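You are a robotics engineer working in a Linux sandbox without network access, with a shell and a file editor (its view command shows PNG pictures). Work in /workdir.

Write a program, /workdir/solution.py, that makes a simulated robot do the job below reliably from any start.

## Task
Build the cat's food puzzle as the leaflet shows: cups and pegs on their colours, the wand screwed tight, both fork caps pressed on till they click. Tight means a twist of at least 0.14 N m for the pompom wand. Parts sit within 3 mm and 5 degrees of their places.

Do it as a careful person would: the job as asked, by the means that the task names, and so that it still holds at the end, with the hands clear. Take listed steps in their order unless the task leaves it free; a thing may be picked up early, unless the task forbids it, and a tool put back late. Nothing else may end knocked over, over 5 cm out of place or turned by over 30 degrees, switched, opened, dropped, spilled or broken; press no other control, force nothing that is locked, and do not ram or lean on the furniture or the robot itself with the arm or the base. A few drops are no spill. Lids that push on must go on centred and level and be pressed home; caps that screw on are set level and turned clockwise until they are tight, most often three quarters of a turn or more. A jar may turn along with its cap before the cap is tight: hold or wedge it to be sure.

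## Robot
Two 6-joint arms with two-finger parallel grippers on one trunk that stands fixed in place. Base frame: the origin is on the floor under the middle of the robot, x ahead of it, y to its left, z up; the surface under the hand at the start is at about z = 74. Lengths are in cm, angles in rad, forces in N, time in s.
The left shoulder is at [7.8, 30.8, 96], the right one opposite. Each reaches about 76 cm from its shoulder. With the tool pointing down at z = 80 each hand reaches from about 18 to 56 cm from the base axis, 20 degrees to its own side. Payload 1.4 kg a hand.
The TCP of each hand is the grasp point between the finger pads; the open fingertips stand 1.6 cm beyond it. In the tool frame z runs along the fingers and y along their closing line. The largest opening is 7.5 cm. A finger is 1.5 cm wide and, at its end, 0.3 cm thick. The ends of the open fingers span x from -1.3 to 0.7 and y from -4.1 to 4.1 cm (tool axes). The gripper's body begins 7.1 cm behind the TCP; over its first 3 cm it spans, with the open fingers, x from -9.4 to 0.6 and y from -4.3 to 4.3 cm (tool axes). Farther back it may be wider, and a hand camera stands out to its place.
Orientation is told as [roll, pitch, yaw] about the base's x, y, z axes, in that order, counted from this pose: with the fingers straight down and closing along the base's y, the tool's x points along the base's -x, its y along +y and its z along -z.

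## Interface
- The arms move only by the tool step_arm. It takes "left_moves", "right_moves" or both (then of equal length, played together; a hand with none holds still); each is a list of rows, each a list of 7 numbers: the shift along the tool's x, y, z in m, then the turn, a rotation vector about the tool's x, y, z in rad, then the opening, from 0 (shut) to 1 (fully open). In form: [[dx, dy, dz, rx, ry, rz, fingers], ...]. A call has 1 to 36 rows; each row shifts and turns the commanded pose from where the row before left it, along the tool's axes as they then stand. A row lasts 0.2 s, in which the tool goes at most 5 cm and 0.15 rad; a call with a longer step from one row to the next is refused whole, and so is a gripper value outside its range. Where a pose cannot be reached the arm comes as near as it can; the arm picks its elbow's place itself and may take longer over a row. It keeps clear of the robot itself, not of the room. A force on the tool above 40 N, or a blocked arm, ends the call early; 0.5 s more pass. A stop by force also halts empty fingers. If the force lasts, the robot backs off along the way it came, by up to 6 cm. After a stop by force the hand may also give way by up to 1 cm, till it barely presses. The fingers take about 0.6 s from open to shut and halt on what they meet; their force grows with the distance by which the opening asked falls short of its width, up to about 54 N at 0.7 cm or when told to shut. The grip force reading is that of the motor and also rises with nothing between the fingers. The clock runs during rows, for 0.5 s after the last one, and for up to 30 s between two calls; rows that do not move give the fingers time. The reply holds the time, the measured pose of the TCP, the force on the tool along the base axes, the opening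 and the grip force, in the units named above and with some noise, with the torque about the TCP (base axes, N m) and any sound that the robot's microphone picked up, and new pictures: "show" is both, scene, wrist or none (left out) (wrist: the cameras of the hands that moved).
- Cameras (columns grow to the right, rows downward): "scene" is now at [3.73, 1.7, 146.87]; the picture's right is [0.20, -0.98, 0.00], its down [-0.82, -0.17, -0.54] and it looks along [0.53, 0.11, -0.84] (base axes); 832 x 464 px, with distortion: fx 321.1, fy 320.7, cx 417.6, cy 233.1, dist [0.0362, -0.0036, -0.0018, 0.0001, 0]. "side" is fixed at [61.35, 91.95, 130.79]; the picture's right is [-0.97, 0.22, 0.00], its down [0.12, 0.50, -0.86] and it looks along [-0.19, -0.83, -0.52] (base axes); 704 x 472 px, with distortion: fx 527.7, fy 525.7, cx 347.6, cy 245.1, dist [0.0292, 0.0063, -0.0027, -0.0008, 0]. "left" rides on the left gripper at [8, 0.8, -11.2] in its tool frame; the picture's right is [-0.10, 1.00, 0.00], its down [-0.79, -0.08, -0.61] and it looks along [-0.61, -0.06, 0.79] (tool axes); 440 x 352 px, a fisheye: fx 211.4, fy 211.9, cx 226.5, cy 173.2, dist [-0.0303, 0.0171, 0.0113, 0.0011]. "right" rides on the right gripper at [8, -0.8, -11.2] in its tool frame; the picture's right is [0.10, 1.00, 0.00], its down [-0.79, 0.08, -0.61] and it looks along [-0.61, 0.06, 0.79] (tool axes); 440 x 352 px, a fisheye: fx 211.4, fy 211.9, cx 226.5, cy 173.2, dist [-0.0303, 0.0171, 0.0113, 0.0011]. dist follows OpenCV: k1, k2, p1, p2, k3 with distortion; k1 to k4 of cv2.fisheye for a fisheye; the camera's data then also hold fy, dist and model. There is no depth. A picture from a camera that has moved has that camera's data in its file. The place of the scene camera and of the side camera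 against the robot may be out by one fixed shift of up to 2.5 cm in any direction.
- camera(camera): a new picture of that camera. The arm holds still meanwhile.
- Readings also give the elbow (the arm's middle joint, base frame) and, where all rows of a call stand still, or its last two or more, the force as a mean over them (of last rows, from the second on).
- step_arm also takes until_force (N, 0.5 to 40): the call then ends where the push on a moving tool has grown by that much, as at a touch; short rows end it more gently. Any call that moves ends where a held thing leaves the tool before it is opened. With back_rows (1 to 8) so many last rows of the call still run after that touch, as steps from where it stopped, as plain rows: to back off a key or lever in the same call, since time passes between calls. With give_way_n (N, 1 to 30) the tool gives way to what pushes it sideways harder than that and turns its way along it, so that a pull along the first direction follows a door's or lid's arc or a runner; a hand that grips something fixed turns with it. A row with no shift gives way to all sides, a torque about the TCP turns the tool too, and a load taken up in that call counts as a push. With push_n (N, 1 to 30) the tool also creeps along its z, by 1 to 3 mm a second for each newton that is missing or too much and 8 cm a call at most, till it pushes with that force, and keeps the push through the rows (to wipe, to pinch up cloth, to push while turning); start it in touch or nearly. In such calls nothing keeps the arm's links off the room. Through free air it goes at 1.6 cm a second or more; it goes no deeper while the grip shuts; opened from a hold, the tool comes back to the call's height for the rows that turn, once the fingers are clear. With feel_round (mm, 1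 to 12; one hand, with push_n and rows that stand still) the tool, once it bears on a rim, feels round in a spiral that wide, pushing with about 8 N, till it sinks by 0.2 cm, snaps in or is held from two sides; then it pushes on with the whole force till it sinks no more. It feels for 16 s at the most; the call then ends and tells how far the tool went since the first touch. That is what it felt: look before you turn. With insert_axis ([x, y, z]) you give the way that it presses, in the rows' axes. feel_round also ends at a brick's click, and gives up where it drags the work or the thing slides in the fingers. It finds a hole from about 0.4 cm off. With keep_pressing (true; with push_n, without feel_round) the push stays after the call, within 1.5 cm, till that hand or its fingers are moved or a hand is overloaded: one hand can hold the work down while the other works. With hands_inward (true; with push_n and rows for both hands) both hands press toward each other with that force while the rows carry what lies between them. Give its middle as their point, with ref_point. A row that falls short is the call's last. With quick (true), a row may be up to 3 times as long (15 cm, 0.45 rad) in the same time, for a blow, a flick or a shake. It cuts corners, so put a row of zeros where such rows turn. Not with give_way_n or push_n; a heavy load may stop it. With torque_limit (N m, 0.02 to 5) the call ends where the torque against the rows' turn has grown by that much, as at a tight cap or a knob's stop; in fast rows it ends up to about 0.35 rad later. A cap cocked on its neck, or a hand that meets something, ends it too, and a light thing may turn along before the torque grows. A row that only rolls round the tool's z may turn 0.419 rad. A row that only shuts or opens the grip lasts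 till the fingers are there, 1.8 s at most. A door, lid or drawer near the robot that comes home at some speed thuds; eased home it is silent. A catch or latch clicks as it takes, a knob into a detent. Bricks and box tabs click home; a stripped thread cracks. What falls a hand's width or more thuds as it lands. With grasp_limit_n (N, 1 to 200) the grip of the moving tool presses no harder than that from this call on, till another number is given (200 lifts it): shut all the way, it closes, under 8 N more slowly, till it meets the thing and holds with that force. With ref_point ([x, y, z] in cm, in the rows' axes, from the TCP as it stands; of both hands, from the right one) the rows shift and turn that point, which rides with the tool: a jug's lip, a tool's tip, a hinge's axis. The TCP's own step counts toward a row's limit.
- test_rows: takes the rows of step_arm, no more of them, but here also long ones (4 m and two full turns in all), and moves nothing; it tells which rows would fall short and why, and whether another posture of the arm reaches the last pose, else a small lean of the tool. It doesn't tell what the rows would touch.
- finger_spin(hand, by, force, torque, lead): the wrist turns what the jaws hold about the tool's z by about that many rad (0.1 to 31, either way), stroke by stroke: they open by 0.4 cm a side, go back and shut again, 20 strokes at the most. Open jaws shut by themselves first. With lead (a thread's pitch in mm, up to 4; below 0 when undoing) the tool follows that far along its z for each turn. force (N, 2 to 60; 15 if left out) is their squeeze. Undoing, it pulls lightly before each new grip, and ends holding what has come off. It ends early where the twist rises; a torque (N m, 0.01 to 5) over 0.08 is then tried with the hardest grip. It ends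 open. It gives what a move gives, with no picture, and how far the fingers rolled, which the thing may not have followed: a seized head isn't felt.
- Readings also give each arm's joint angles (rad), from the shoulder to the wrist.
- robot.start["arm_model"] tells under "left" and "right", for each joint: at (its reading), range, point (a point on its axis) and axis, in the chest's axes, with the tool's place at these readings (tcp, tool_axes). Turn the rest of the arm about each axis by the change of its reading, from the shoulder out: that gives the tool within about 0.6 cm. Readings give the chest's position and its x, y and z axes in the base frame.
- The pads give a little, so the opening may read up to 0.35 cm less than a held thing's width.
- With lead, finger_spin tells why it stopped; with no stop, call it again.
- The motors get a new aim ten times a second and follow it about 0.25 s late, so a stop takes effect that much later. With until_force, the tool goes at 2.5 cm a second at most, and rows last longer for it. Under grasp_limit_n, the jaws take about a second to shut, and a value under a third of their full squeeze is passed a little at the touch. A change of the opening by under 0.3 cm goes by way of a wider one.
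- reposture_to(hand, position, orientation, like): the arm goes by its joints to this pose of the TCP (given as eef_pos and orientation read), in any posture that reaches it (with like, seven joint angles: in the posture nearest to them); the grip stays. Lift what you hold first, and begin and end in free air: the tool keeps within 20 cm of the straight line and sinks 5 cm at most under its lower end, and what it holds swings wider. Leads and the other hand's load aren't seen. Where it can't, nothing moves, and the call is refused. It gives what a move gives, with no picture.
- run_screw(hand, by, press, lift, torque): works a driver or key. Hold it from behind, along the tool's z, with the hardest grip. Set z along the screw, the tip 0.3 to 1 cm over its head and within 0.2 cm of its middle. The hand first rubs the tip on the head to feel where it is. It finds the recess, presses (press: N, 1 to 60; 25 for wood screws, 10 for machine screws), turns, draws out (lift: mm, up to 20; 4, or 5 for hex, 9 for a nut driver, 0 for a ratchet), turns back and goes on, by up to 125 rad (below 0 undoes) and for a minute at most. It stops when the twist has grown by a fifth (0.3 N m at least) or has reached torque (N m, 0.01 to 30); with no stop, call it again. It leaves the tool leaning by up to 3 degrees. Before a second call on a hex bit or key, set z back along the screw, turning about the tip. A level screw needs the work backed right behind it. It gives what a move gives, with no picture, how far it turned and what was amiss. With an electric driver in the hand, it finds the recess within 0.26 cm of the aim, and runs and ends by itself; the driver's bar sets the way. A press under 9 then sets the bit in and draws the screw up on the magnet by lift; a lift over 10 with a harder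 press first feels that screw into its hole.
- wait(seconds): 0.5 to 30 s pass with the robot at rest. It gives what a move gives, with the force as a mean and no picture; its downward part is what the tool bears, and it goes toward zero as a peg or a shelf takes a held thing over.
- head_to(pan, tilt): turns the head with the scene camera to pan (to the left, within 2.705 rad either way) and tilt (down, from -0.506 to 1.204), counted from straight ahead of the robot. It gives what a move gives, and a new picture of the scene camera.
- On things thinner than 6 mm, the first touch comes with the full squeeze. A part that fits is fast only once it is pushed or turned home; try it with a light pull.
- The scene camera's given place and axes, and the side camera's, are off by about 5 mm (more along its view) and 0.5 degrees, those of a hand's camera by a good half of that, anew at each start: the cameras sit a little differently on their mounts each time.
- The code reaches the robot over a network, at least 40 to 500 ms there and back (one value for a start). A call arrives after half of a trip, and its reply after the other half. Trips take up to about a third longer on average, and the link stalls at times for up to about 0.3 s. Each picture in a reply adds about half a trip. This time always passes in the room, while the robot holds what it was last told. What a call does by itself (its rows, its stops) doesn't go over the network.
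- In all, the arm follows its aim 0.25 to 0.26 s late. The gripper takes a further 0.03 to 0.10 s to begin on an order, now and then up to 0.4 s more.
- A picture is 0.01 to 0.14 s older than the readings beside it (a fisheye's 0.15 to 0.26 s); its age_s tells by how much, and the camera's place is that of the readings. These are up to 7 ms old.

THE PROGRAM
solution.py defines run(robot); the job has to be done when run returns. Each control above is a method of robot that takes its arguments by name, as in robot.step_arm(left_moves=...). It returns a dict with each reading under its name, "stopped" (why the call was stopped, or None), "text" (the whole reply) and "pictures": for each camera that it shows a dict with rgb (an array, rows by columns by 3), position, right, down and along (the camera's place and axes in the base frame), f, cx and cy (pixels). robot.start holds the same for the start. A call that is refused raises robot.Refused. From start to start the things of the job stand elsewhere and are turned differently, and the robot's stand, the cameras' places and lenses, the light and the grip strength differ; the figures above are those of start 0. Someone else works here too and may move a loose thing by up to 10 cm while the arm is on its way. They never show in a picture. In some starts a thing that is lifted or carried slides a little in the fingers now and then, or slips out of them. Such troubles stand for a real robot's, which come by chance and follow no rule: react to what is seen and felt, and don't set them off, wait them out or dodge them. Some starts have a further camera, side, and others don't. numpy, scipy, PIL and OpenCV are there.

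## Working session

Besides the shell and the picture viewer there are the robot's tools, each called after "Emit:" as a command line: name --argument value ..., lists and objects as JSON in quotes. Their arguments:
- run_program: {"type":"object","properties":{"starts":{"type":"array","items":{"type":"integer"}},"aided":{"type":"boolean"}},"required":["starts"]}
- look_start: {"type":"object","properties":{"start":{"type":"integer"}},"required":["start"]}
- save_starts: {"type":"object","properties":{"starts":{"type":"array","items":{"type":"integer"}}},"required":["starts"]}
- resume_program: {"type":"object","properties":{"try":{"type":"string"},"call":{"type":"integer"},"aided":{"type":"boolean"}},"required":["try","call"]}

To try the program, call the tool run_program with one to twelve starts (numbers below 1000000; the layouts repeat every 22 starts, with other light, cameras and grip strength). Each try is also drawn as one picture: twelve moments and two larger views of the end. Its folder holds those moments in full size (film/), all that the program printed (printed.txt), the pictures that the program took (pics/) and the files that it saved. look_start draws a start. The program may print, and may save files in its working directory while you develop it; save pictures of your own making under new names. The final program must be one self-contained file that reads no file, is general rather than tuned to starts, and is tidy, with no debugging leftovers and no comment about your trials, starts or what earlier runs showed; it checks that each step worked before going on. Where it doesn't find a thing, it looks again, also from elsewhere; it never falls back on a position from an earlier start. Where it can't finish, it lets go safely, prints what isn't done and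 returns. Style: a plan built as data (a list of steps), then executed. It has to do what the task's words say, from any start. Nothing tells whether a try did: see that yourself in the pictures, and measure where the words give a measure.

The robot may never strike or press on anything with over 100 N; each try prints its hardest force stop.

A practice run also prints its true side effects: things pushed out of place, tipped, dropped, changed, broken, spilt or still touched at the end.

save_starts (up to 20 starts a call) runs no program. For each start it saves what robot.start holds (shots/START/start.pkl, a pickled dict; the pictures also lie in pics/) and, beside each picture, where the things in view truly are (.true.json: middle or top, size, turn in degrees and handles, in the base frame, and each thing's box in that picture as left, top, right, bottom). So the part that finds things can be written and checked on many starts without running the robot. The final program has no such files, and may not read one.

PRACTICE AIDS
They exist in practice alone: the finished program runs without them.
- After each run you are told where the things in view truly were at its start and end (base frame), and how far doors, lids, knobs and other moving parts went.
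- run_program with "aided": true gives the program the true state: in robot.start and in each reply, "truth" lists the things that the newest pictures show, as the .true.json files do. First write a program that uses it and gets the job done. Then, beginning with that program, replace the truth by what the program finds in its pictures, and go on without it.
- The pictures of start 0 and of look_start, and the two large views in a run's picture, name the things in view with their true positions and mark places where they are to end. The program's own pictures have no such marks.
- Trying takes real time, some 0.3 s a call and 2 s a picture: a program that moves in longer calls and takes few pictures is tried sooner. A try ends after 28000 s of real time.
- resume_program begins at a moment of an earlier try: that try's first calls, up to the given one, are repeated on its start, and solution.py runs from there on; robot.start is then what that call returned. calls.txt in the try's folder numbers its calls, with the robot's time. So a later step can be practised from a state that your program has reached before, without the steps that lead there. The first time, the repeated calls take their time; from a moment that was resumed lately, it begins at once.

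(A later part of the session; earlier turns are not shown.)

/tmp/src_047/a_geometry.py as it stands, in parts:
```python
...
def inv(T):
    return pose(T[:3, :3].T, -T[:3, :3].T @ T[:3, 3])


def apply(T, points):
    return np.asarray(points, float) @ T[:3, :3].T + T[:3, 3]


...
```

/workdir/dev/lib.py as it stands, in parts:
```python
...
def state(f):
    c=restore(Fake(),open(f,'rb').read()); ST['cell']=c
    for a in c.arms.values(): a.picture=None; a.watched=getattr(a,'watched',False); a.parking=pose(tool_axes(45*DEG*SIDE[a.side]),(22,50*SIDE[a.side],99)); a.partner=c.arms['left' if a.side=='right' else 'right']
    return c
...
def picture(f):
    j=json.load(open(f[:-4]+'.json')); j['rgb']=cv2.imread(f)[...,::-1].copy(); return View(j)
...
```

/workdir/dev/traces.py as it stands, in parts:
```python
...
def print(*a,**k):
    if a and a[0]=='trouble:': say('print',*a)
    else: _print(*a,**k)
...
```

Emit:
run_program --starts '[158,159,160,161,162,163,164,165,166,167,168,169]'

```text
start 158: the program ran to its end; ended at 2239 s after 892 calls; force stops 0; side effects: none; picture: runs/047_start158/film.png
truly, at the start (base frame, cm): puzzle board middle [44.4, 0.6, 75.6], turned 2.0 degrees; treat cup middle [28.3, 21.4, 75.5], turned -96.0 degrees; cup lid middle [54.9, 19.7, 75.5], turned -29.0 degrees; treat cup middle [23.8, 30.4, 75.5], turned 46.0 degrees; cup lid middle [36.3, 18.7, 75.5], turned 125.0 degrees; treat cup middle [29.6, 38.8, 75.5], turned 50.0 degrees; cup lid middle [53.9, 30.0, 75.5], turned 147.0 degrees; wavy fence middle [38.4, -26.6, 76.6], turned -66.0 degrees; wavy fence middle [40.1, -30.3, 76.6], turned -66.0 degrees; wavy fence middle [41.7, -33.9, 76.6], turned -66.0 degrees; tall peg middle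 [51.2, -23.4, 77.9], turned -66.0 degrees; tall peg middle [46.2, -23.1, 77.9], turned -66.0 degrees; tall peg middle [49.9, -31.5, 77.9], turned -66.0 degrees; short peg middle [71.1, -42.3, 76.2], turned -42.0 degrees; short peg middle [59.5, -26.5, 74.8], turned -58.0 degrees; drum fork middle [43.7, -38.5, 78.1], turned -66.0 degrees
truly, at the end (base frame, cm): puzzle board middle [38.7, 0.2, 75.6], turned -22.0 degrees; treat cup middle [24.9, -1.3, 76.7], turned -138.0 degrees; cup lid middle [36.0, -5.8, 79.0], turned -71.0 degrees; treat cup middle [30.5, -3.7, 76.7], turned 58.0 degrees; cup lid middle [24.8, -1.4, 79.0], turned 80.0 degrees; treat cup middle [36.0, -5.8, 76.7], turned -93.0 degrees; cup lid middle [30.4, -3.7, 79.0], turned 144.0 degrees; wavy fence middle [46.4, -8.1, 77.4], turned -22.0 degrees; wavy fence middle [43.0, -6.8, 77.4], turned -23.0 degrees; wavy fence middle [49.6, -9.5, 77.4], turned -22.0 degrees; tall peg middle [50.3, 4.1, 78.7], turned -13.0 degrees; tall peg middle [54.3, 2.4, 78.7], turned -31.0 degrees; tall peg middle [46.2, 5.8, 78.7], turned 8.0 degrees; short peg middle [46.6, 0.9, 77.5], turned 59.0 degrees; short peg middle [50.7, -0.9, 77.5], turned 4.0 degrees; drum fork middle [28.0, 9.9, 78.9], turned -22.0 degrees
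trouble: the short peg is not where it was
trouble: the lid lies a little otherwise
trouble: the lid slipped out of the fingers
the puzzle is built

start 159: the program ran to its end; ended at 1881 s after 816 calls; force stops 0; side effects: none; picture: runs/047_start159/film.png
truly, at the start (base frame, cm): puzzle board middle [54.2, 19.3, 75.6], turned -88.0 degrees; treat cup middle [40.7, 41.0, 75.5], turned -61.0 degrees; cup lid middle [67.9, 58.1, 75.5], turned 109.0 degrees; treat cup middle [49.4, 40.5, 75.5], turned 116.0 degrees; cup lid middle [39.4, 64.0, 75.5], turned 149.0 degrees; treat cup middle [34.0, 12.3, 75.5], turned -48.0 degrees; cup lid middle [53.5, 48.9, 75.5], turned -13.0 degrees; wavy fence middle [38.1, -4.8, 76.6], turned -91.0 degrees; wavy fence middle [38.0, -8.8, 76.6], turned -91.0 degrees; wavy fence middle [37.9, -12.8, 76.6], turned -91.0 degrees; tall peg middle [51.0, -7.4, 77.9], turned -91.0 degrees; tall peg middle [46.6, -5.0, 77.9], turned -91.0 degrees; tall peg middle [46.4, -14.2, 77.9], turned -91.0 degrees; short peg middle [57.1, -1.0, 76.2], turned -12.0 degrees; short peg middle [65.7, -1.4, 76.2], turned 82.0 degrees; drum fork middle [37.8, -17.8, 78.1], turned -91.0 degrees
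truly, at the end (base frame, cm): puzzle board middle [49.6, 17.6, 75.6], turned -73.0 degrees; treat cup middle [39.7, 27.4, 76.7], turned -113.0 degrees; cup lid middle [43.2, 15.9, 79.0], turned 55.0 degrees; treat cup middle [41.5, 21.6, 76.7], turned 77.0 degrees; cup lid middle [39.7, 27.4, 79.0], turned 97.0 degrees; treat cup middle [43.2, 15.9, 76.7], turned -121.0 degrees; cup lid middle [41.5, 21.6, 79.0], turned -43.0 degrees; wavy fence middle [47.9, 6.5, 77.4], turned -73.0 degrees; wavy fence middle [49.0, 3.0, 77.4], turned -73.0 degrees; wavy fence middle [46.9, 9.9, 77.4], turned -73.0 degrees; tall peg middle [59.9, 11.2, 78.7], turned -43.0 degrees; tall peg middle [58.7, 15.4, 78.7], turned -72.0 degrees; tall peg middle [61.2, 6.9, 78.7], turned -34.0 degrees; short peg middle [55.1, 12.0, 77.5], turned 56.0 degrees; short peg middle [56.4, 7.8, 77.5], turned 87.0 degrees; drum fork middle [53.6, 21.6, 78.9], turned -73.0 degrees
the puzzle is built

start 160: the program ran to its end; ended at 2818 s after 1099 calls; force stops 0; side effects: none; picture: runs/047_start160/film.png
truly, at the start (base frame, cm): puzzle board middle [44.8, 22.8, 75.6], turned 179.0 degrees; treat cup middle [66.1, 35.1, 75.5], turned -172.0 degrees; cup lid middle [69.8, 50.2, 75.5], turned -77.0 degrees; treat cup middle [45.6, 40.5, 75.5], turned -171.0 degrees; cup lid middle [29.1, 43.6, 75.5], turned 78.0 degrees; treat cup middle [38.3, 67.3, 75.5], turned -4.0 degrees; cup lid middle [60.1, 55.0, 75.5], turned 115.0 degrees; wavy fence middle [44.3, -11.2, 76.6], turned -74.0 degrees; wavy fence middle [45.4, -15.0, 76.6], turned -74.0 degrees; wavy fence middle [46.6, -18.8, 76.6], turned -74.0 degrees; tall peg middle [57.4, -9.7, 77.9], turned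 -74.0 degrees; tall peg middle [52.5, -8.8, 77.9], turned -74.0 degrees; tall peg middle [55.1, -17.6, 77.9], turned -74.0 degrees; short peg middle [45.0, 0.5, 76.2], turned -22.0 degrees; short peg middle [37.7, 9.5, 76.2], turned -90.0 degrees; drum fork middle [48.0, -23.6, 78.1], turned -74.0 degrees
truly, at the end (base frame, cm): puzzle board middle [44.8, 22.8, 75.6], turned 179.0 degrees; treat cup middle [57.2, 29.1, 76.7], turned -176.0 degrees; cup lid middle [45.0, 29.4, 79.0], turned -107.0 degrees; treat cup middle [51.2, 29.2, 76.7], turned 109.0 degrees; cup lid middle [57.3, 29.1, 79.0], turned 17.0 degrees; treat cup middle [45.1, 29.4, 76.7], turned 49.0 degrees; cup lid middle [51.2, 29.2, 79.0], turned 85.0 degrees; wavy fence middle [36.7, 8.1, 74.3], turned 88.0 degrees; wavy fence middle [38.3, 27.7, 77.4], turned 179.0 degrees; wavy fence middle [31.1, 27.8, 77.4], turned 179.0 degrees; tall peg middle [31.1, 15.0, 78.7], turned -42.0 degrees; tall peg middle [35.5, 15.0, 78.7], turned -42.0 degrees; tall peg middle [39.9, 14.9, 78.7], turned -41.0 degrees; short peg middle [33.3, 19.4, 77.5], turned -7.0 degrees; short peg middle [37.7, 19.3, 77.5], turned -85.0 degrees; drum fork middle [47.3, 17.7, 78.9], turned -1.0 degrees
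trouble: the fence slipped out of the fingers
trouble: the fingers did not shut on the fence
trouble: the fence slipped out of the fingers
trouble: the fingers did not shut on the fence
trouble: the fingers did not shut on the fence
trouble: the fingers did not shut on the fence
trouble: the fingers did not shut on the fence
trouble: the fingers did not shut on the fence
trouble: the fingers did not shut on the fence
trouble: not every part is in its place
trouble: the fingers did not shut on the fence
trouble: the fingers did not shut on the fence
trouble: the fingers did not shut on the fence
trouble: the fingers did not shut on the fence
trouble: the fingers did not shut on the fence
trouble: the fingers did not shut on the fence
trouble: the fingers did not shut on the fence
trouble: the fingers did not shut on the fence
trouble: not every part is in its place
not done: fences

start 161: the program ran to its end; ended at 1721 s after 792 calls; force stops 0; side effects: none; picture: runs/047_start161/film.png
truly, at the start (base frame, cm): puzzle board middle [59.7, 1.7, 75.6], turned -94.0 degrees; treat cup middle [57.4, 42.3, 75.5], turned 5.0 degrees; cup lid middle [51.1, 25.9, 75.5], turned -10.0 degrees; treat cup middle [35.3, 39.1, 75.5], turned -13.0 degrees; cup lid middle [45.8, 50.5, 75.5], turned 173.0 degrees; treat cup middle [62.9, 50.0, 75.5], turned 156.0 degrees; cup lid middle [48.9, 42.6, 75.5], turned 63.0 degrees; wavy fence middle [46.1, -24.5, 76.6], turned -83.0 degrees; wavy fence middle [46.5, -28.5, 76.6], turned -83.0 degrees; wavy fence middle [47.0, -32.5, 76.6], turned -83.0 degrees; tall peg middle [59.3, -25.3, 77.9], turned -83.0 degrees; tall peg middle [54.5, -23.5, 77.9], turned -83.0 degrees; tall peg middle [55.6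, -32.7, 77.9], turned -83.0 degrees; short peg middle [41.2, -13.4, 76.2], turned 51.0 degrees; short peg middle [74.1, -41.7, 76.2], turned 100.0 degrees; drum fork middle [47.6, -37.4, 78.1], turned -83.0 degrees
truly, at the end (base frame, cm): puzzle board middle [52.6, -1.1, 75.6], turned -73.0 degrees; treat cup middle [42.9, 8.7, 76.7], turned -44.0 degrees; cup lid middle [46.2, -2.7, 79.0], turned -72.0 degrees; treat cup middle [44.5, 3.0, 76.7], turned -81.0 degrees; cup lid middle [44.6, 3.0, 79.0], turned 116.0 degrees; treat cup middle [46.2, -2.7, 76.7], turned 107.0 degrees; cup lid middle [42.9, 8.8, 79.0], turned 17.0 degrees; wavy fence middle [49.9, -8.8, 77.4], turned -74.0 degrees; wavy fence middle [50.9, -12.2, 77.4], turned -73.0 degrees; wavy fence middle [51.9, -15.7, 77.4], turned -74.0 degrees; tall peg middle [64.2, -11.9, 78.7], turned -74.0 degrees; tall peg middle [63.0, -7.6, 78.7], turned -63.0 degrees; tall peg middle [61.7, -3.4, 78.7], turned -33.0 degrees; short peg middle [58.1, -6.8, 77.5], turned 65.0 degrees; short peg middle [59.4, -10.9, 77.5], turned 125.0 degrees; drum fork middle [53.5, 13.4, 78.9], turned -73.0 degrees
trouble: the drum lies a little otherwise
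trouble: the cup lies elsewhere
the puzzle is built

start 162: the program ran to its end; ended at 1732 s after 738 calls; force stops 0; side effects: none; picture: runs/047_start162/film.png
truly, at the start (base frame, cm): puzzle board middle [46.9, -5.7, 75.6], turned 179.0 degrees; treat cup middle [59.1, 31.0, 75.5], turned -22.0 degrees; cup lid middle [51.0, 37.6, 75.5], turned -35.0 degrees; treat cup middle [39.1, 15.1, 75.5], turned -161.0 degrees; cup lid middle [27.6, 25.2, 75.5], turned -48.0 degrees; treat cup middle [31.3, 12.7, 75.5], turned -156.0 degrees; cup lid middle [45.3, 47.0, 75.5], turned -167.0 degrees; wavy fence middle [47.9, -25.8, 76.6], turned -88.0 degrees; wavy fence middle [48.0, -29.8, 76.6], turned -88.0 degrees; wavy fence middle [48.2, -33.8, 76.6], turned -88.0 degrees; tall peg middle [60.9, -27.6, 77.9], turned -88.0 degrees; tall peg middle [56.4, -25.5, 77.9], turned -88.0 degrees; tall peg middle [56.7, -34.7, 77.9], turned -88.0 degrees; short peg middle [37.1, -20.2, 76.2], turned 136.0 degrees; short peg middle [67.1, -47.4, 76.2], turned -64.0 degrees; drum fork middle [48.4, -38.8, 78.1], turned -88.0 degrees
truly, at the end (base frame, cm): puzzle board middle [46.9, -5.7, 75.6], turned 179.0 degrees; treat cup middle [59.3, 0.6, 76.7], turned -52.0 degrees; cup lid middle [59.3, 0.7, 79.0], turned -78.0 degrees; treat cup middle [53.2, 0.8, 76.7], turned -170.0 degrees; cup lid middle [47.3, 0.9, 79.0], turned -22.0 degrees; treat cup middle [47.2, 0.9, 76.7], turned 180.0 degrees; cup lid middle [53.3, 0.8, 79.0], turned 142.0 degrees; wavy fence middle [36.8, -0.7, 77.4], turned -1.0 degrees; wavy fence middle [40.4, -0.8, 77.4], turned -1.0 degrees; wavy fence middle [33.2, -0.6, 77.4], turned -1.0 degrees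; tall peg middle [33.1, -13.4, 78.7], turned -56.0 degrees; tall peg middle [41.9, -13.6, 78.7], turned -81.0 degrees; tall peg middle [37.5, -13.4, 78.7], turned -57.0 degrees; short peg middle [39.8, -9.1, 77.5], turned -137.0 degrees; short peg middle [35.4, -9.1, 77.5], turned -5.0 degrees; drum fork middle [60.4, -10.9, 78.9], turned -1.0 degrees
trouble: the cap does not click on
trouble: the cup lies a little otherwise
the puzzle is built

start 163: the program ran to its end; ended at 1654 s after 767 calls; force stops 0; side effects: none; picture: runs/047_start163/film.png
truly, at the start (base frame, cm): puzzle board middle [47.0, 5.7, 75.6], turned 170.0 degrees; treat cup middle [21.9, 22.3, 75.5], turned -97.0 degrees; cup lid middle [53.5, 24.8, 75.5], turned 125.0 degrees; treat cup middle [22.2, 36.0, 75.5], turned -3.0 degrees; cup lid middle [51.1, 40.5, 75.5], turned 34.0 degrees; treat cup middle [43.4, 31.3, 75.5], turned 55.0 degrees; cup lid middle [74.1, 36.0, 75.5], turned -109.0 degrees; wavy fence middle [44.0, -12.9, 76.6], turned -99.0 degrees; wavy fence middle [43.3, -16.8, 76.6], turned -99.0 degrees; wavy fence middle [42.7, -20.8, 76.6], turned -99.0 degrees; tall peg middle [56.4, -17.2, 77.9], turned -99.0 degrees; tall peg middle [52.4, -14.2, 77.9], turned -99.0 degrees; tall peg middle [50.9, -23.3, 77.9], turned -99.0 degrees; short peg middle [32.6, -28.3, 74.8], turned -103.0 degrees; short peg middle [59.9, -43.0, 76.2], turned -89.0 degrees; drum fork middle [41.9, -25.7, 78.1], turned -99.0 degrees
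truly, at the end (base frame, cm): puzzle board middle [39.4, 4.3, 75.6], turned -169.0 degrees; treat cup middle [50.2, 13.0, 76.7], turned -41.0 degrees; cup lid middle [44.2, 11.9, 79.0], turned 98.0 degrees; treat cup middle [44.2, 12.0, 76.7], turned -14.0 degrees; cup lid middle [50.3, 13.0, 79.0], turned -2.0 degrees; treat cup middle [38.4, 10.8, 76.7], turned 66.0 degrees; cup lid middle [38.4, 10.8, 79.0], turned -148.0 degrees; wavy fence middle [25.0, 6.4, 77.4], turned 11.0 degrees; wavy fence middle [28.5, 7.1, 77.4], turned 11.0 degrees; wavy fence middle [32.1, 7.8, 77.4], turned 11.0 degrees; tall peg middle [27.5, -6.1, 78.7], turned -39.0 degrees; tall peg middle [31.9, -5.3, 78.7], turned -110.0 degrees; tall peg middle [36.2, -4.5, 78.7], turned -89.0 degrees; short peg middle [28.9, -1.4, 77.5], turned -133.0 degrees; short peg middle [33.2, -0.5, 77.5], turned -28.0 degrees; drum fork middle [42.9, -0.1, 78.9], turned -169.0 degrees
the puzzle is built

start 164: the program ran to its end; ended at 1778 s after 805 calls; force stops 0; side effects: none; picture: runs/047_start164/film.png
truly, at the start (base frame, cm): puzzle board middle [54.2, 10.9, 75.6], turned -84.0 degrees; treat cup middle [35.1, 23.7, 75.5], turned -86.0 degrees; cup lid middle [26.7, 20.4, 75.5], turned -108.0 degrees; treat cup middle [40.6, 59.7, 75.5], turned -85.0 degrees; cup lid middle [49.4, 60.2, 75.5], turned 51.0 degrees; treat cup middle [37.0, 52.1, 75.5], turned -25.0 degrees; cup lid middle [41.5, 38.5, 75.5], turned -57.0 degrees; wavy fence middle [47.9, -15.4, 76.6], turned -82.0 degrees; wavy fence middle [48.4, -19.4, 76.6], turned -82.0 degrees; wavy fence middle [49.0, -23.4, 76.6], turned -82.0 degrees; tall peg middle [61.1, -15.9, 77.9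], turned -82.0 degrees; tall peg middle [56.3, -14.3, 77.9], turned -82.0 degrees; tall peg middle [57.6, -23.4, 77.9], turned -82.0 degrees; short peg middle [36.5, 9.9, 76.2], turned -106.0 degrees; short peg middle [29.5, -4.1, 76.2], turned -162.0 degrees; drum fork middle [49.7, -28.3, 78.1], turned -82.0 degrees
truly, at the end (base frame, cm): puzzle board middle [50.7, 12.5, 75.6], turned -84.0 degrees; treat cup middle [42.9, 23.9, 76.7], turned -122.0 degrees; cup lid middle [43.5, 18.0, 79.0], turned -71.0 degrees; treat cup middle [43.5, 18.0, 76.7], turned -149.0 degrees; cup lid middle [44.1, 12.1, 79.0], turned -7.0 degrees; treat cup middle [44.1, 12.0, 76.7], turned -167.0 degrees; cup lid middle [42.9, 23.9, 79.0], turned -85.0 degrees; wavy fence middle [47.3, -1.7, 77.4], turned -84.0 degrees; wavy fence middle [47.0, 1.9, 77.4], turned -84.0 degrees; wavy fence middle [46.7, 5.4, 77.4], turned -84.0 degrees; tall peg middle [60.1, -0.2, 78.7], turned -75.0 degrees; tall peg middle [59.7, 4.2, 78.7], turned -59.0 degrees; tall peg middle [59.2, 8.5, 78.7], turned -54.0 degrees; short peg middle [55.4, 1.5, 77.5], turned 52.0 degrees; short peg middle [55.0, 5.9, 77.5], turned 173.0 degrees; drum fork middle [54.3, 26.5, 78.9], turned -84.0 degrees
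trouble: the drum lies a little otherwise
trouble: the short peg slipped out of the fingers
the puzzle is built

start 165: the program ran to its end; ended at 1623 s after 742 calls; force stops 0; side effects: none; picture: runs/047_start165/film.png
truly, at the start (base frame, cm): puzzle board middle [58.1, 2.8, 75.6], turned -93.0 degrees; treat cup middle [53.9, 27.7, 75.5], turned 33.0 degrees; cup lid middle [37.1, 8.8, 75.5], turned -179.0 degrees; treat cup middle [37.5, 31.4, 75.5], turned -99.0 degrees; cup lid middle [51.4, 35.5, 75.5], turned 19.0 degrees; treat cup middle [36.6, -0.2, 75.5], turned 70.0 degrees; cup lid middle [36.8, 50.8, 75.5], turned 98.0 degrees; wavy fence middle [51.3, -21.3, 76.6], turned -86.0 degrees; wavy fence middle [51.5, -25.2, 76.6], turned -86.0 degrees; wavy fence middle [51.8, -29.2, 76.6], turned -86.0 degrees; tall peg middle [64.4, -22.7, 77.9], turned -86.0 degrees; tall peg middle [59.8, -20.7, 77.9], turned -86.0 degrees; tall peg middle [60.4, -29.9, 77.9], turned -86.0 degrees; short peg middle [64.2, -16.0, 74.8], turned -133.0 degrees; short peg middle [38.3, -20.8, 76.2], turned 39.0 degrees; drum fork middle [52.1, -34.2, 78.1], turned -86.0 degrees
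truly, at the end (base frame, cm): puzzle board middle [52.5, 6.8, 75.6], turned -98.0 degrees; treat cup middle [47.5, 19.7, 76.7], turned 17.0 degrees; cup lid middle [46.7, 13.7, 79.0], turned -163.0 degrees; treat cup middle [46.7, 13.7, 76.7], turned -43.0 degrees; cup lid middle [45.9, 7.9, 79.0], turned -76.0 degrees; treat cup middle [45.9, 7.9, 76.7], turned 45.0 degrees; cup lid middle [47.5, 19.7, 79.0], turned 50.0 degrees; wavy fence middle [45.9, -6.2, 77.4], turned -98.0 degrees; wavy fence middle [46.9, 0.9, 77.4], turned -98.0 degrees; wavy fence middle [46.4, -2.7, 77.4], turned -97.0 degrees; tall peg middle [58.6, -7.7, 78.7], turned -84.0 degrees; tall peg middle [59.2, -3.4, 78.7], turned -95.0 degrees; tall peg middle [59.8, 1.0, 78.7], turned -65.0 degrees; short peg middle [54.6, -5.0, 77.5], turned 139.0 degrees; short peg middle [55.2, -0.6, 77.5], turned 37.0 degrees; drum fork middle [59.3, 19.5, 78.9], turned -98.0 degrees
trouble: no way to get at a part for the pegs
the puzzle is built

start 166: the program ran to its end; ended at 1923 s after 939 calls; force stops 0; side effects: none; picture: runs/047_start166/film.png
truly, at the start (base frame, cm): puzzle board middle [57.2, 11.6, 75.6], turned -95.0 degrees; treat cup middle [36.8, 7.3, 75.5], turned -55.0 degrees; cup lid middle [58.6, 46.1, 75.5], turned -74.0 degrees; treat cup middle [48.9, 49.7, 75.5], turned -133.0 degrees; cup lid middle [38.4, 60.0, 75.5], turned -165.0 degrees; treat cup middle [36.7, 34.6, 75.5], turned -100.0 degrees; cup lid middle [63.0, 33.4, 75.5], turned 158.0 degrees; wavy fence middle [47.5, -10.5, 76.6], turned -90.0 degrees; wavy fence middle [47.5, -14.5, 76.6], turned -90.0 degrees; wavy fence middle [47.5, -18.5, 76.6], turned -90.0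 degrees; tall peg middle [60.5, -12.8, 77.9], turned -90.0 degrees; tall peg middle [56.0, -10.5, 77.9], turned -90.0 degrees; tall peg middle [56.0, -19.7, 77.9], turned -90.0 degrees; short peg middle [70.5, -23.8, 76.2], turned -170.0 degrees; short peg middle [36.8, -37.2, 76.2], turned 167.0 degrees; drum fork middle [47.5, -23.5, 78.1], turned -90.0 degrees
truly, at the end (base frame, cm): puzzle board middle [50.7, 12.6, 75.6], turned -89.0 degrees; treat cup middle [43.8, 24.7, 76.7], turned -80.0 degrees; cup lid middle [44.0, 18.6, 79.0], turned -109.0 degrees; treat cup middle [44.0, 18.6, 76.7], turned -87.0 degrees; cup lid middle [43.7, 24.7, 79.0], turned 144.0 degrees; treat cup middle [44.2, 12.6, 76.7], turned 166.0 degrees; cup lid middle [44.2, 12.6, 79.0], turned 129.0 degrees; wavy fence middle [46.2, -1.3, 77.4], turned -89.0 degrees; wavy fence middle [46.2, 2.3, 77.4], turned -89.0 degrees; wavy fence middle [46.0, 5.9, 77.4], turned -89.0 degrees; tall peg middle [59.1, -0.8, 78.7], turned -79.0 degrees; tall peg middle [59.0, 3.6, 78.7], turned -78.0 degrees; tall peg middle [58.9, 8.0, 78.7], turned -60.0 degrees; short peg middle [54.6, 1.3, 77.5], turned -147.0 degrees; short peg middle [54.5, 5.7, 77.5], turned -152.0 degrees; drum fork middle [55.7, 15.3, 78.9], turned -89.0 degrees
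trouble: the cup slipped out of the fingers
trouble: the lid lies a little otherwise
trouble: the lid slipped out of the fingers
the puzzle is built

start 167: the program ran to its end; ended at 2889 s after 1004 calls; force stops 0; side effects: none; picture: runs/047_start167/film.png
truly, at the start (base frame, cm): puzzle board middle [39.5, 0.3, 75.6], turned 132.0 degrees; treat cup middle [47.3, 24.7, 75.5], turned -95.0 degrees; cup lid middle [40.2, 25.2, 75.5], turned 65.0 degrees; treat cup middle [27.8, 41.1, 75.5], turned 37.0 degrees; cup lid middle [60.7, 40.1, 75.5], turned -168.0 degrees; treat cup middle [30.2, 23.8, 75.5], turned -41.0 degrees; cup lid middle [40.6, 33.7, 75.5], turned 145.0 degrees; wavy fence middle [48.8, -30.4, 76.6], turned -87.0 degrees; wavy fence middle [49.0, -34.4, 76.6], turned -87.0 degrees; wavy fence middle [49.1, -38.4, 76.6], turned -87.0 degrees; tall peg middle [61.9, -32.1, 77.9], turned -87.0 degrees; tall peg middle [57.3, -30.0, 77.9], turned -87.0 degrees; tall peg middle [57.7, -39.2, 77.9], turned -87.0 degrees; short peg middle [61.9, -24.4, 76.2], turned -79.0 degrees; short peg middle [35.8, -25.0, 76.2], turned -115.0 degrees; drum fork middle [49.4, -43.4, 78.1], turned -87.0 degrees
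truly, at the end (base frame, cm): puzzle board middle [39.4, 0.3, 75.6], turned 132.0 degrees; treat cup middle [52.5, -4.3, 76.7], turned -111.0 degrees; cup lid middle [48.4, 0.1, 79.0], turned 37.0 degrees; treat cup middle [48.5, 0.1, 76.7], turned -75.0 degrees; cup lid middle [44.5, 4.6, 79.0], turned 140.0 degrees; treat cup middle [44.5, 4.6, 76.7], turned -5.0 degrees; cup lid middle [52.5, -4.4, 79.0], turned 104.0 degrees; wavy fence middle [38.6, 8.5, 77.4], turned -48.0 degrees; wavy fence middle [36.2, 11.1, 77.4], turned -48.0 degrees; wavy fence middle [33.8, 13.8, 77.4], turned -48.0 degrees; tall peg middle [24.4, 5.1, 78.7], turned 1.0 degrees; tall peg middle [30.2, -1.5, 78.7], turned -37.0 degrees; tall peg middle [27.3, 1.8, 78.7], turned -18.0 degrees; short peg middle [29.1, 6.4, 77.5], turned -25.0 degrees; short peg middle [32.1, 3.2, 77.5], turned -71.0 degrees; drum fork middle [37.5, -5.0, 78.9], turned -48.0 degrees
trouble: the wand slipped out of the fingers
trouble: no way to get at a part for the wand
trouble: no way to get at a part for the wand
trouble: no way to get at a part for the wand
trouble: the cup slipped out of the fingers
trouble: not every part is in its place
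trouble: the wand is not where it was
the puzzle is built

start 168: the program ran to its end; ended at 1523 s after 725 calls; force stops 1, the hardest at 40 N; side effects: none; picture: runs/047_start168/film.png
truly, at the start (base frame, cm): puzzle board middle [42.2, 12.7, 75.6], turned 9.0 degrees; treat cup middle [57.7, 57.9, 75.5], turned 167.0 degrees; cup lid middle [39.8, 35.6, 75.5], turned -92.0 degrees; treat cup middle [30.8, 31.8, 75.5], turned -95.0 degrees; cup lid middle [48.1, 37.6, 75.5], turned -138.0 degrees; treat cup middle [23.8, 30.8, 75.5], turned -113.0 degrees; cup lid middle [67.5, 56.6, 75.5], turned -180.0 degrees; wavy fence middle [47.2, -8.3, 76.6], turned -86.0 degrees; wavy fence middle [47.5, -12.3, 76.6], turned -86.0 degrees; wavy fence middle [47.8, -16.3, 76.6], turned -86.0 degrees; tall peg middle [60.4, -9.7, 77.9], turned -86.0 degrees; tall peg middle [55.7, -7.7, 77.9], turned -86.0 degrees; tall peg middle [56.3, -16.9, 77.9], turned -86.0 degrees; short peg middle [38.7, -31.9, 76.2], turned 112.0 degrees; short peg middle [64.0, 10.6, 76.2], turned 85.0 degrees; drum fork middle [48.1, -21.3, 78.1], turned -86.0 degrees
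truly, at the end (base frame, cm): puzzle board middle [42.2, 12.7, 75.6], turned 9.0 degrees; treat cup middle [31.3, 4.2, 76.7], turned 98.0 degrees; cup lid middle [31.3, 4.2, 79.0], turned -138.0 degrees; treat cup middle [37.1, 5.2, 76.7], turned -147.0 degrees; cup lid middle [37.1, 5.2, 79.0], turned 154.0 degrees; treat cup middle [43.2, 6.2, 76.7], turned -136.0 degrees; cup lid middle [43.2, 6.3, 79.0], turned 149.0 degrees; wavy fence middle [49.5, 9.0, 77.4], turned 9.0 degrees; wavy fence middle [53.1, 9.7, 77.4], turned -170.0 degrees; wavy fence middle [56.7, 10.3, 77.4], turned -170.0 degrees; tall peg middle [50.0, 22.1, 78.7], turned -110.0 degrees; tall peg middle [45.7, 21.4, 78.7], turned -50.0 degrees; tall peg middle [54.4, 22.8, 78.7], turned -111.0 degrees; short peg middle [52.9, 18.2, 77.5], turned 144.0 degrees; short peg middle [48.6, 17.4, 77.5], turned 59.0 degrees; drum fork middle [38.9, 17.2, 78.9], turned -171.0 degrees
the puzzle is built

start 169: the program ran to its end; ended at 1647 s after 773 calls; force stops 0; side effects: none; picture: runs/047_start169/film.png
truly, at the start (base frame, cm): puzzle board middle [45.5, -0.8, 75.6], turned -175.0 degrees; treat cup middle [27.4, 17.1, 75.5], turned 98.0 degrees; cup lid middle [47.0, 21.1, 75.5], turned -54.0 degrees; treat cup middle [35.4, 23.1, 75.5], turned -81.0 degrees; cup lid middle [62.5, 19.9, 75.5], turned 159.0 degrees; treat cup middle [50.8, 42.2, 75.5], turned -51.0 degrees; cup lid middle [71.6, 22.6, 75.5], turned -74.0 degrees; wavy fence middle [52.2, -23.4, 76.6], turned -90.0 degrees; wavy fence middle [52.3, -27.4, 76.6], turned -90.0 degrees; wavy fence middle [52.3, -31.4, 76.6], turned -90.0 degrees; tall peg middle [65.2, -25.6, 77.9],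 turned -90.0 degrees; tall peg middle [60.7, -23.3, 77.9], turned -90.0 degrees; tall peg middle [60.8, -32.5, 77.9], turned -90.0 degrees; short peg middle [36.7, -33.1, 76.2], turned 149.0 degrees; short peg middle [42.7, -16.1, 76.2], turned 42.0 degrees; drum fork middle [52.3, -36.4, 78.1], turned -90.0 degrees
truly, at the end (base frame, cm): puzzle board middle [45.5, -0.8, 75.6], turned -175.0 degrees; treat cup middle [57.1, 6.7, 76.7], turned 140.0 degrees; cup lid middle [57.1, 6.7, 79.0], turned -70.0 degrees; treat cup middle [51.1, 6.2, 76.7], turned -97.0 degrees; cup lid middle [51.1, 6.2, 79.0], turned 142.0 degrees; treat cup middle [45.1, 5.8, 76.7], turned -56.0 degrees; cup lid middle [45.1, 5.9, 79.0], turned -101.0 degrees; wavy fence middle [31.3, 2.7, 77.4], turned 5.0 degrees; wavy fence middle [38.5, 3.3, 77.4], turned 5.0 degrees; wavy fence middle [34.9, 3.1, 77.4], turned 5.0 degrees; tall peg middle [32.7, -10.0, 78.7], turned -56.0 degrees; tall peg middle [37.0, -9.6, 78.7], turned -66.0 degrees; tall peg middle [41.4, -9.3, 78.7], turned -55.0 degrees; short peg middle [38.8, -5.0, 77.5], turned -104.0 degrees; short peg middle [34.5, -5.4, 77.5], turned 92.0 degrees; drum fork middle [48.5, -5.6, 78.9], turned 5.0 degrees
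the puzzle is built
```

```bash
cd /workdir; cat > /tmp/sheet.py <<'E'
import sys,glob,cv2,numpy as np
d=sys.argv[1]; a,b,st=map(int,sys.argv[2:5])
fs=sorted(glob.glob(d+'/pics/*.png'),key=lambda f:int(f.split('/')[-1].split('_')[0]))
fs=[f for f in fs if a<=int(f.split('/')[-1].split('_')[0])<=b][::st][:20]
ims=[]
for f in fs:
    im=cv2.imread(f); im=im[60:412,200:640] if 'scene' in f else im[::-1,::-1]
    im=cv2.resize(im,(330,264)); cv2.putText(im,f.split('/')[-1],(3,16),0,.5,(0,255,255),2); ims.append(im)
while len(ims)%4: ims.append(ims[0]*0)
cv2.imwrite(sys.argv[5],np.vstack([np.hstack(ims[i:i+4]) for i in range(0,len(ims),4)]))
E
for s in 160 167; do ls runs/047_start$s/pics | grep 'scene.png' | sed 's/_scene.png//' | sort -n | tr '\n' ' '; echo; ls runs/047_start$s/pics | grep -c png; done; grep -n "^RESCUES" -B32 -A22 src/f_plan.py | cut -c1-190
```

```text
000 003 024 587 719 734 748 762 776 793 811 829 1008 1024 1037 1051 1067 1083 1102 1120 1137 1158 
334
000 006 033 048 100 139 173 627 833 858 927 
341
131-    def sideways(z, width, below, cost=0.5):
132-        """For a part that lies: the fingertips end so far below its middle."""
133-        outs = [(s * t, s * (TIP * math.sin(t * DEG) + 0.6 * abs(math.cos(t * DEG)) - below))
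134-                for t in (45, 52, 60, 75, 90, 105, 120, 135) for s in (-1, 1)]
135-        return [g for t, out in outs for g in fan(0, (-out, 0, z), width, 1.4, cost, (t,), 0)]
136-
137-    def tipped(grasps, turn):
138-        M = turned(np.eye(4), np.array(turn) * DEG, SHAPES[kind].middle)
139-        return [Grasp(M @ g.G, g.width, g.play, g.cost + 0.3, M[:3, :3] @ g.across) for g in grasps]
140-
141-    if kind == "wand":
142-        return sideways(4.5, 0.82, 1.0) + sideways(7.5, 0.82, 1.0, 1.0)
143-    if kind == "fork":
144-        return sideways(2.0, 3.6, 0.3) + sideways(4.7, 3.6, 0.3) + tipped(sideways(2.0, 1.0, 1.3) + sideways(4.5, 1.0, 1.3), (0, 0, 90))
145-    if kind == "fence":
146-        edgewise = [g for z in (-0.6, 2.2, 5.0) for g in sideways(z, 4.0, 0.15)]
147-        return tipped(edgewise, (90, 0, 0)) + tipped(grasps_for(kind), (0, 180, 0))
148-    if kind == "cup":
149-        return sideways(2.2, 4.1, 0.9) + sideways(0.8, 4.1, 0.9) + tipped(grasps_for(kind), (0, 180, 0))
150-    if kind == "lid":
151-        return fan(0, (0, 0, 0.87), 4.5, 1.4, 0.5, range(60, 301, 15), 0.7)
152-    if kind == "cap":
153-        flat = fan(0, (0, 0, 1.7), 4.2, 1.2) + fan(90, (0, 0, 1.4), 1.6, 1.4, 0.3)
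154-        return [g for turn in (90, 180, 270) for g in tipped(flat, (0, turn, 0))] + tipped(sideways(0.75, 1.6, 0.0), (0, 0, 90))
155-    if kind == "drum":
156-        return []
157-    height = SHAPES[kind].corners[:, 2].max()
158-    return sideways(height - 1.2, 1.6, 0.6) + sideways(1.8, 1.6, 0.6) + tipped(fan(0, (0, 0, height - 1.9), 1.6, 1.4), (0, 180, 0))
159-
160-
161-KINDS = [kind for kind in SHAPES if kind not in ("board", "holder", "leaflet")]
162-GRASPS = {kind: grasps_for(kind) for kind in KINDS}
163:RESCUES = {kind: rescues_for(kind) for kind in KINDS}
164-
165-
166-def way_out(tool):
167-    """The steepest direction in which open fingers can leave a part without brushing it."""
168-    return unit(UP - tool[:3, 1] * tool[2, 1])
169-
170-
171-@dataclass(eq=False)
172-class Seat:
173-    """A place for a part: its pose on the carrier (none: in the room) and how far it sinks on its way in.
174-
175-    via holds the shifts and turns, in the seat's own frame, that the part goes through besides; it comes in at the first."""
176-    local: np.ndarray
177-    carrier: Thing = None
178-    depth: float = 0.0
179-    cost: float = 0.0
180-    via: tuple = ()
181-
182-    @property
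183-    def T(self):
184-        return self.local if self.carrier is None else self.carrier.T @ self.local
185-
```

View /workdir/runs/047_start167/film.png

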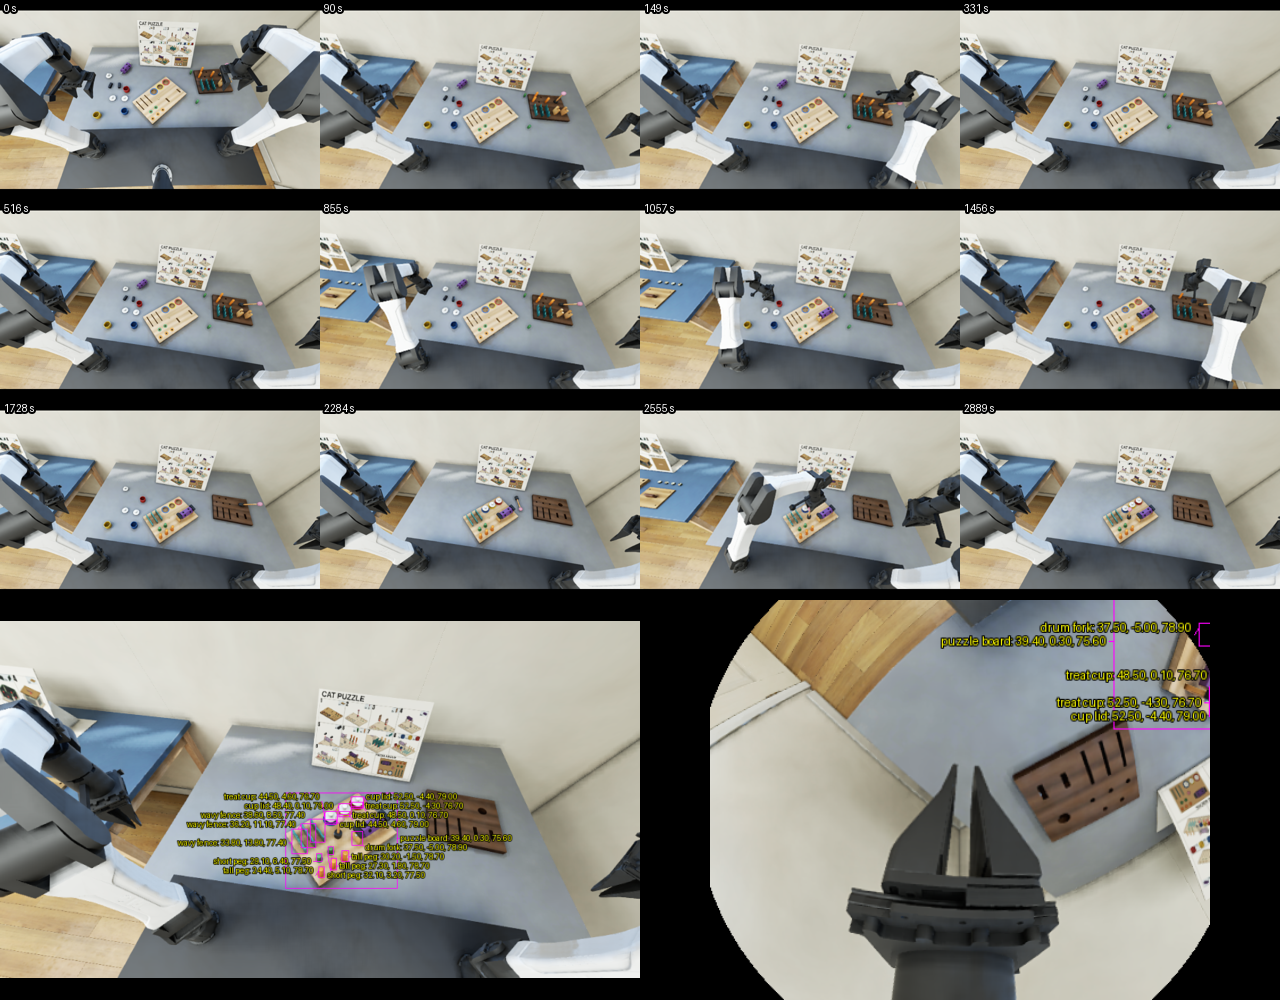

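```bash
cd /workdir && python3 /tmp/sheet.py runs/047_start160 719 792 1 v/s160.png; python3 /tmp/sheet.py runs/047_start160 586 719 1 v/s160a.png; sed -n 84,130p src/f_plan.py | cut -c1-170; python3 - <<'E'
exec(open('/workdir/dev/lib.py').read())
c=state('runs/044_start138/st/'+sorted(os.listdir('runs/044_start138/st'))[5])
fs=sorted(glob.glob('runs/047_start160/pics/*t.png'),key=lambda f:int(f.split('/')[-1].split('_')[0]))
for f in fs:
    n=int(f.split('/')[-1].split('_')[0]); side='left' if 'left' in f else 'right'
    if 586<n<830:
        T=picture(f).given@inv(c.arms[side].camera)
        if T[2,3]<79: print(n,side,T[:3,3].round(2),'z',T[:3,2].round(2),'y',T[:3,1].round(2),'tip z %.2f'%apply(T,(0,0,1.6))[2])
E
```

```text
    """The tool's pose in a part's frame, the width that it holds, how much wider it opens, and what speaks against it.

    across is the part's direction that the shutting fingers bring into line with theirs. They may end narrower than the width by slack."""
    G: np.ndarray
    width: float
    play: float
    cost: float = 0.0
    across: np.ndarray = None
    slack: float = 0.85


def fan(yaw, point, width, play, cost=0.0, tilts=(-30, -15, 0, 10, 20, 30, 37, 44, 50, 55, 60), back=0.5, spin=0, skew=0):
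    """Grasps round one closing line. The point lies between the pads, by back nearer to their ends than the TCP."""
    across = rx(np.clip(spin, -30, 30) * DEG) @ tool_axes(yaw * DEG)[:, 1]
    return [Grasp(pose(rx(spin * DEG) @ tool_axes((yaw + skew) * DEG, t * DEG), point) @ at(0, 0, -back), width, play, cost, across)
            for t in tilts]


def grasps_for(kind):
    """The grasps for a part that stands upright."""
    def at_tips(point, width, play, back):
        return fan(0, point, width, play, 1.2 + 8 * (back - 1.1), (44, 50, 54, 57, 60, 63, 66), back)

    if kind == "wand":
        return fan(0, (0, 0, 11.5), 2.7, 1.8, tilts=(0, 10, 20, 30, 37, 44, 50, 55, 60), back=0.1)
    if kind == "fork":
        return fan(90, (0, 0, 4.7), 1.0, 1.6, 1.3) + fan(0, (0, 0, 5.4), 3.6, 1.4) + fan(0, (0, 0, 6.6), 3.6, 1.2, 0.6)
    if kind == "fence":
        return [g for y in (0, -2.2, 2.2) for g in fan(90, (0, y, 2.9), 0.6, 1.4, 0.3 * abs(y))]
    if kind == "cup":
        return fan(0, (0, 0, 2.7), 4.1, 1.2) + at_tips((0, 0, 2.6), 4.1, 1.2, 1.1)
    if kind == "lid":
        return fan(0, (0, 0, 2.5), 1.6, 1.5) + at_tips((0, 0, 2.7), 1.6, 1.5, 1.1)
    if kind == "cap":
        askew = [g for skew in (-25, 0, 25) for g in fan(90, (0, -1.1, 1.1), 1.6, 2.4, 2.0, (44, 50, 54), 1.0, skew=skew)]
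        return fan(0, (0, 0, 1.7), 4.2, 1.2) + fan(90, (0, 0, 1.4), 1.6, 1.4, 0.3) + askew
    if kind == "drum":
        tilts = (-15, 0, 15, 30, 40, 48, 55)
        level = [g for x in (0, -2.6) for g in fan(0, (x, 0, 0), 4.9, 1.6, 0.3 * abs(x), tilts)]
        return level + [g for x in (0, -2.6) for spin in (-37, -30, 30, 37)
                        for g in fan(0, (x, 0, 0), 4.5, 1.2, 0.3 * abs(x) + 0.1 * abs(spin) - 2.5, tilts, 1.3, spin)]
    z = 3.3 if kind == "short peg" else 5.2
    return fan(0, (0, 0, z), 1.6, 1.4, back=0.2) + [g for back in (1.1, 1.35) for g in at_tips((0, 0, z + 0.6), 1.6, 1.6, back)]


def rescues_for(kind):
    """The further grasps for a part that has fallen."""
594 right [ 46.58 -18.93  78.06] z [ 0.01  0.   -1.  ] y [-0.33  0.94 -0.  ] tip z 76.46
623 left [ 45.79 -10.91  77.91] z [ 0.78  0.22 -0.59] y [-0.3   0.95 -0.03] tip z 76.97
658 right [ 45.3  -14.94  77.93] z [ 0.01  0.01 -1.  ] y [-0.34  0.94  0.  ] tip z 76.33
686 left [ 45.89 -11.04  77.79] z [ 0.78  0.22 -0.59] y [-0.3   0.95 -0.04] tip z 76.84
713 left [35.43 33.8  77.71] z [-0.16 -0.04 -0.99] y [ 0.94  0.31 -0.16] tip z 76.14
726 left [35.12 32.19 78.06] z [-0.12 -0.05 -0.99] y [ 0.73  0.67 -0.12] tip z 76.47
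739 right [39.04  6.6  78.82] z [ 0.26 -0.01 -0.96] y [ 0.01  1.   -0.01] tip z 77.28
743 right [38.92  7.12 76.01] z [ 0.28 -0.   -0.96] y [ 0.01  1.   -0.  ] tip z 74.48
753 right [39.08  6.9  78.82] z [ 0.26 -0.   -0.96] y [-0.01  1.   -0.  ] tip z 77.27
757 right [38.77  7.34 76.09] z [ 0.28  0.   -0.96] y [-0.  1. -0.] tip z 74.56
768 right [39.08  7.04 78.9 ] z [ 0.5  -0.01 -0.86] y [-0.01  1.   -0.01] tip z 77.52
771 right [38.77  7.35 76.2 ] z [ 0.51 -0.01 -0.86] y [-0.01  1.   -0.01] tip z 74.82
782 right [39.18  7.13 78.9 ] z [ 0.51 -0.01 -0.86] y [-0.02  1.   -0.02] tip z 77.51
787 right [38.72  7.45 76.06] z [ 0.51 -0.   -0.86] y [-0.02  1.   -0.01] tip z 74.69
800 right [33.56  7.27 78.98] z [ 0.26  0.01 -0.96] y [-0.03  1.   -0.  ] tip z 77.44
805 right [33.07  7.65 75.98] z [ 0.27  0.01 -0.96] y [-0.03  1.   -0.  ] tip z 74.44
823 right [33.35  7.82 76.04] z [ 0.51  0.02 -0.86] y [-0.06  1.   -0.01] tip z 74.66
```

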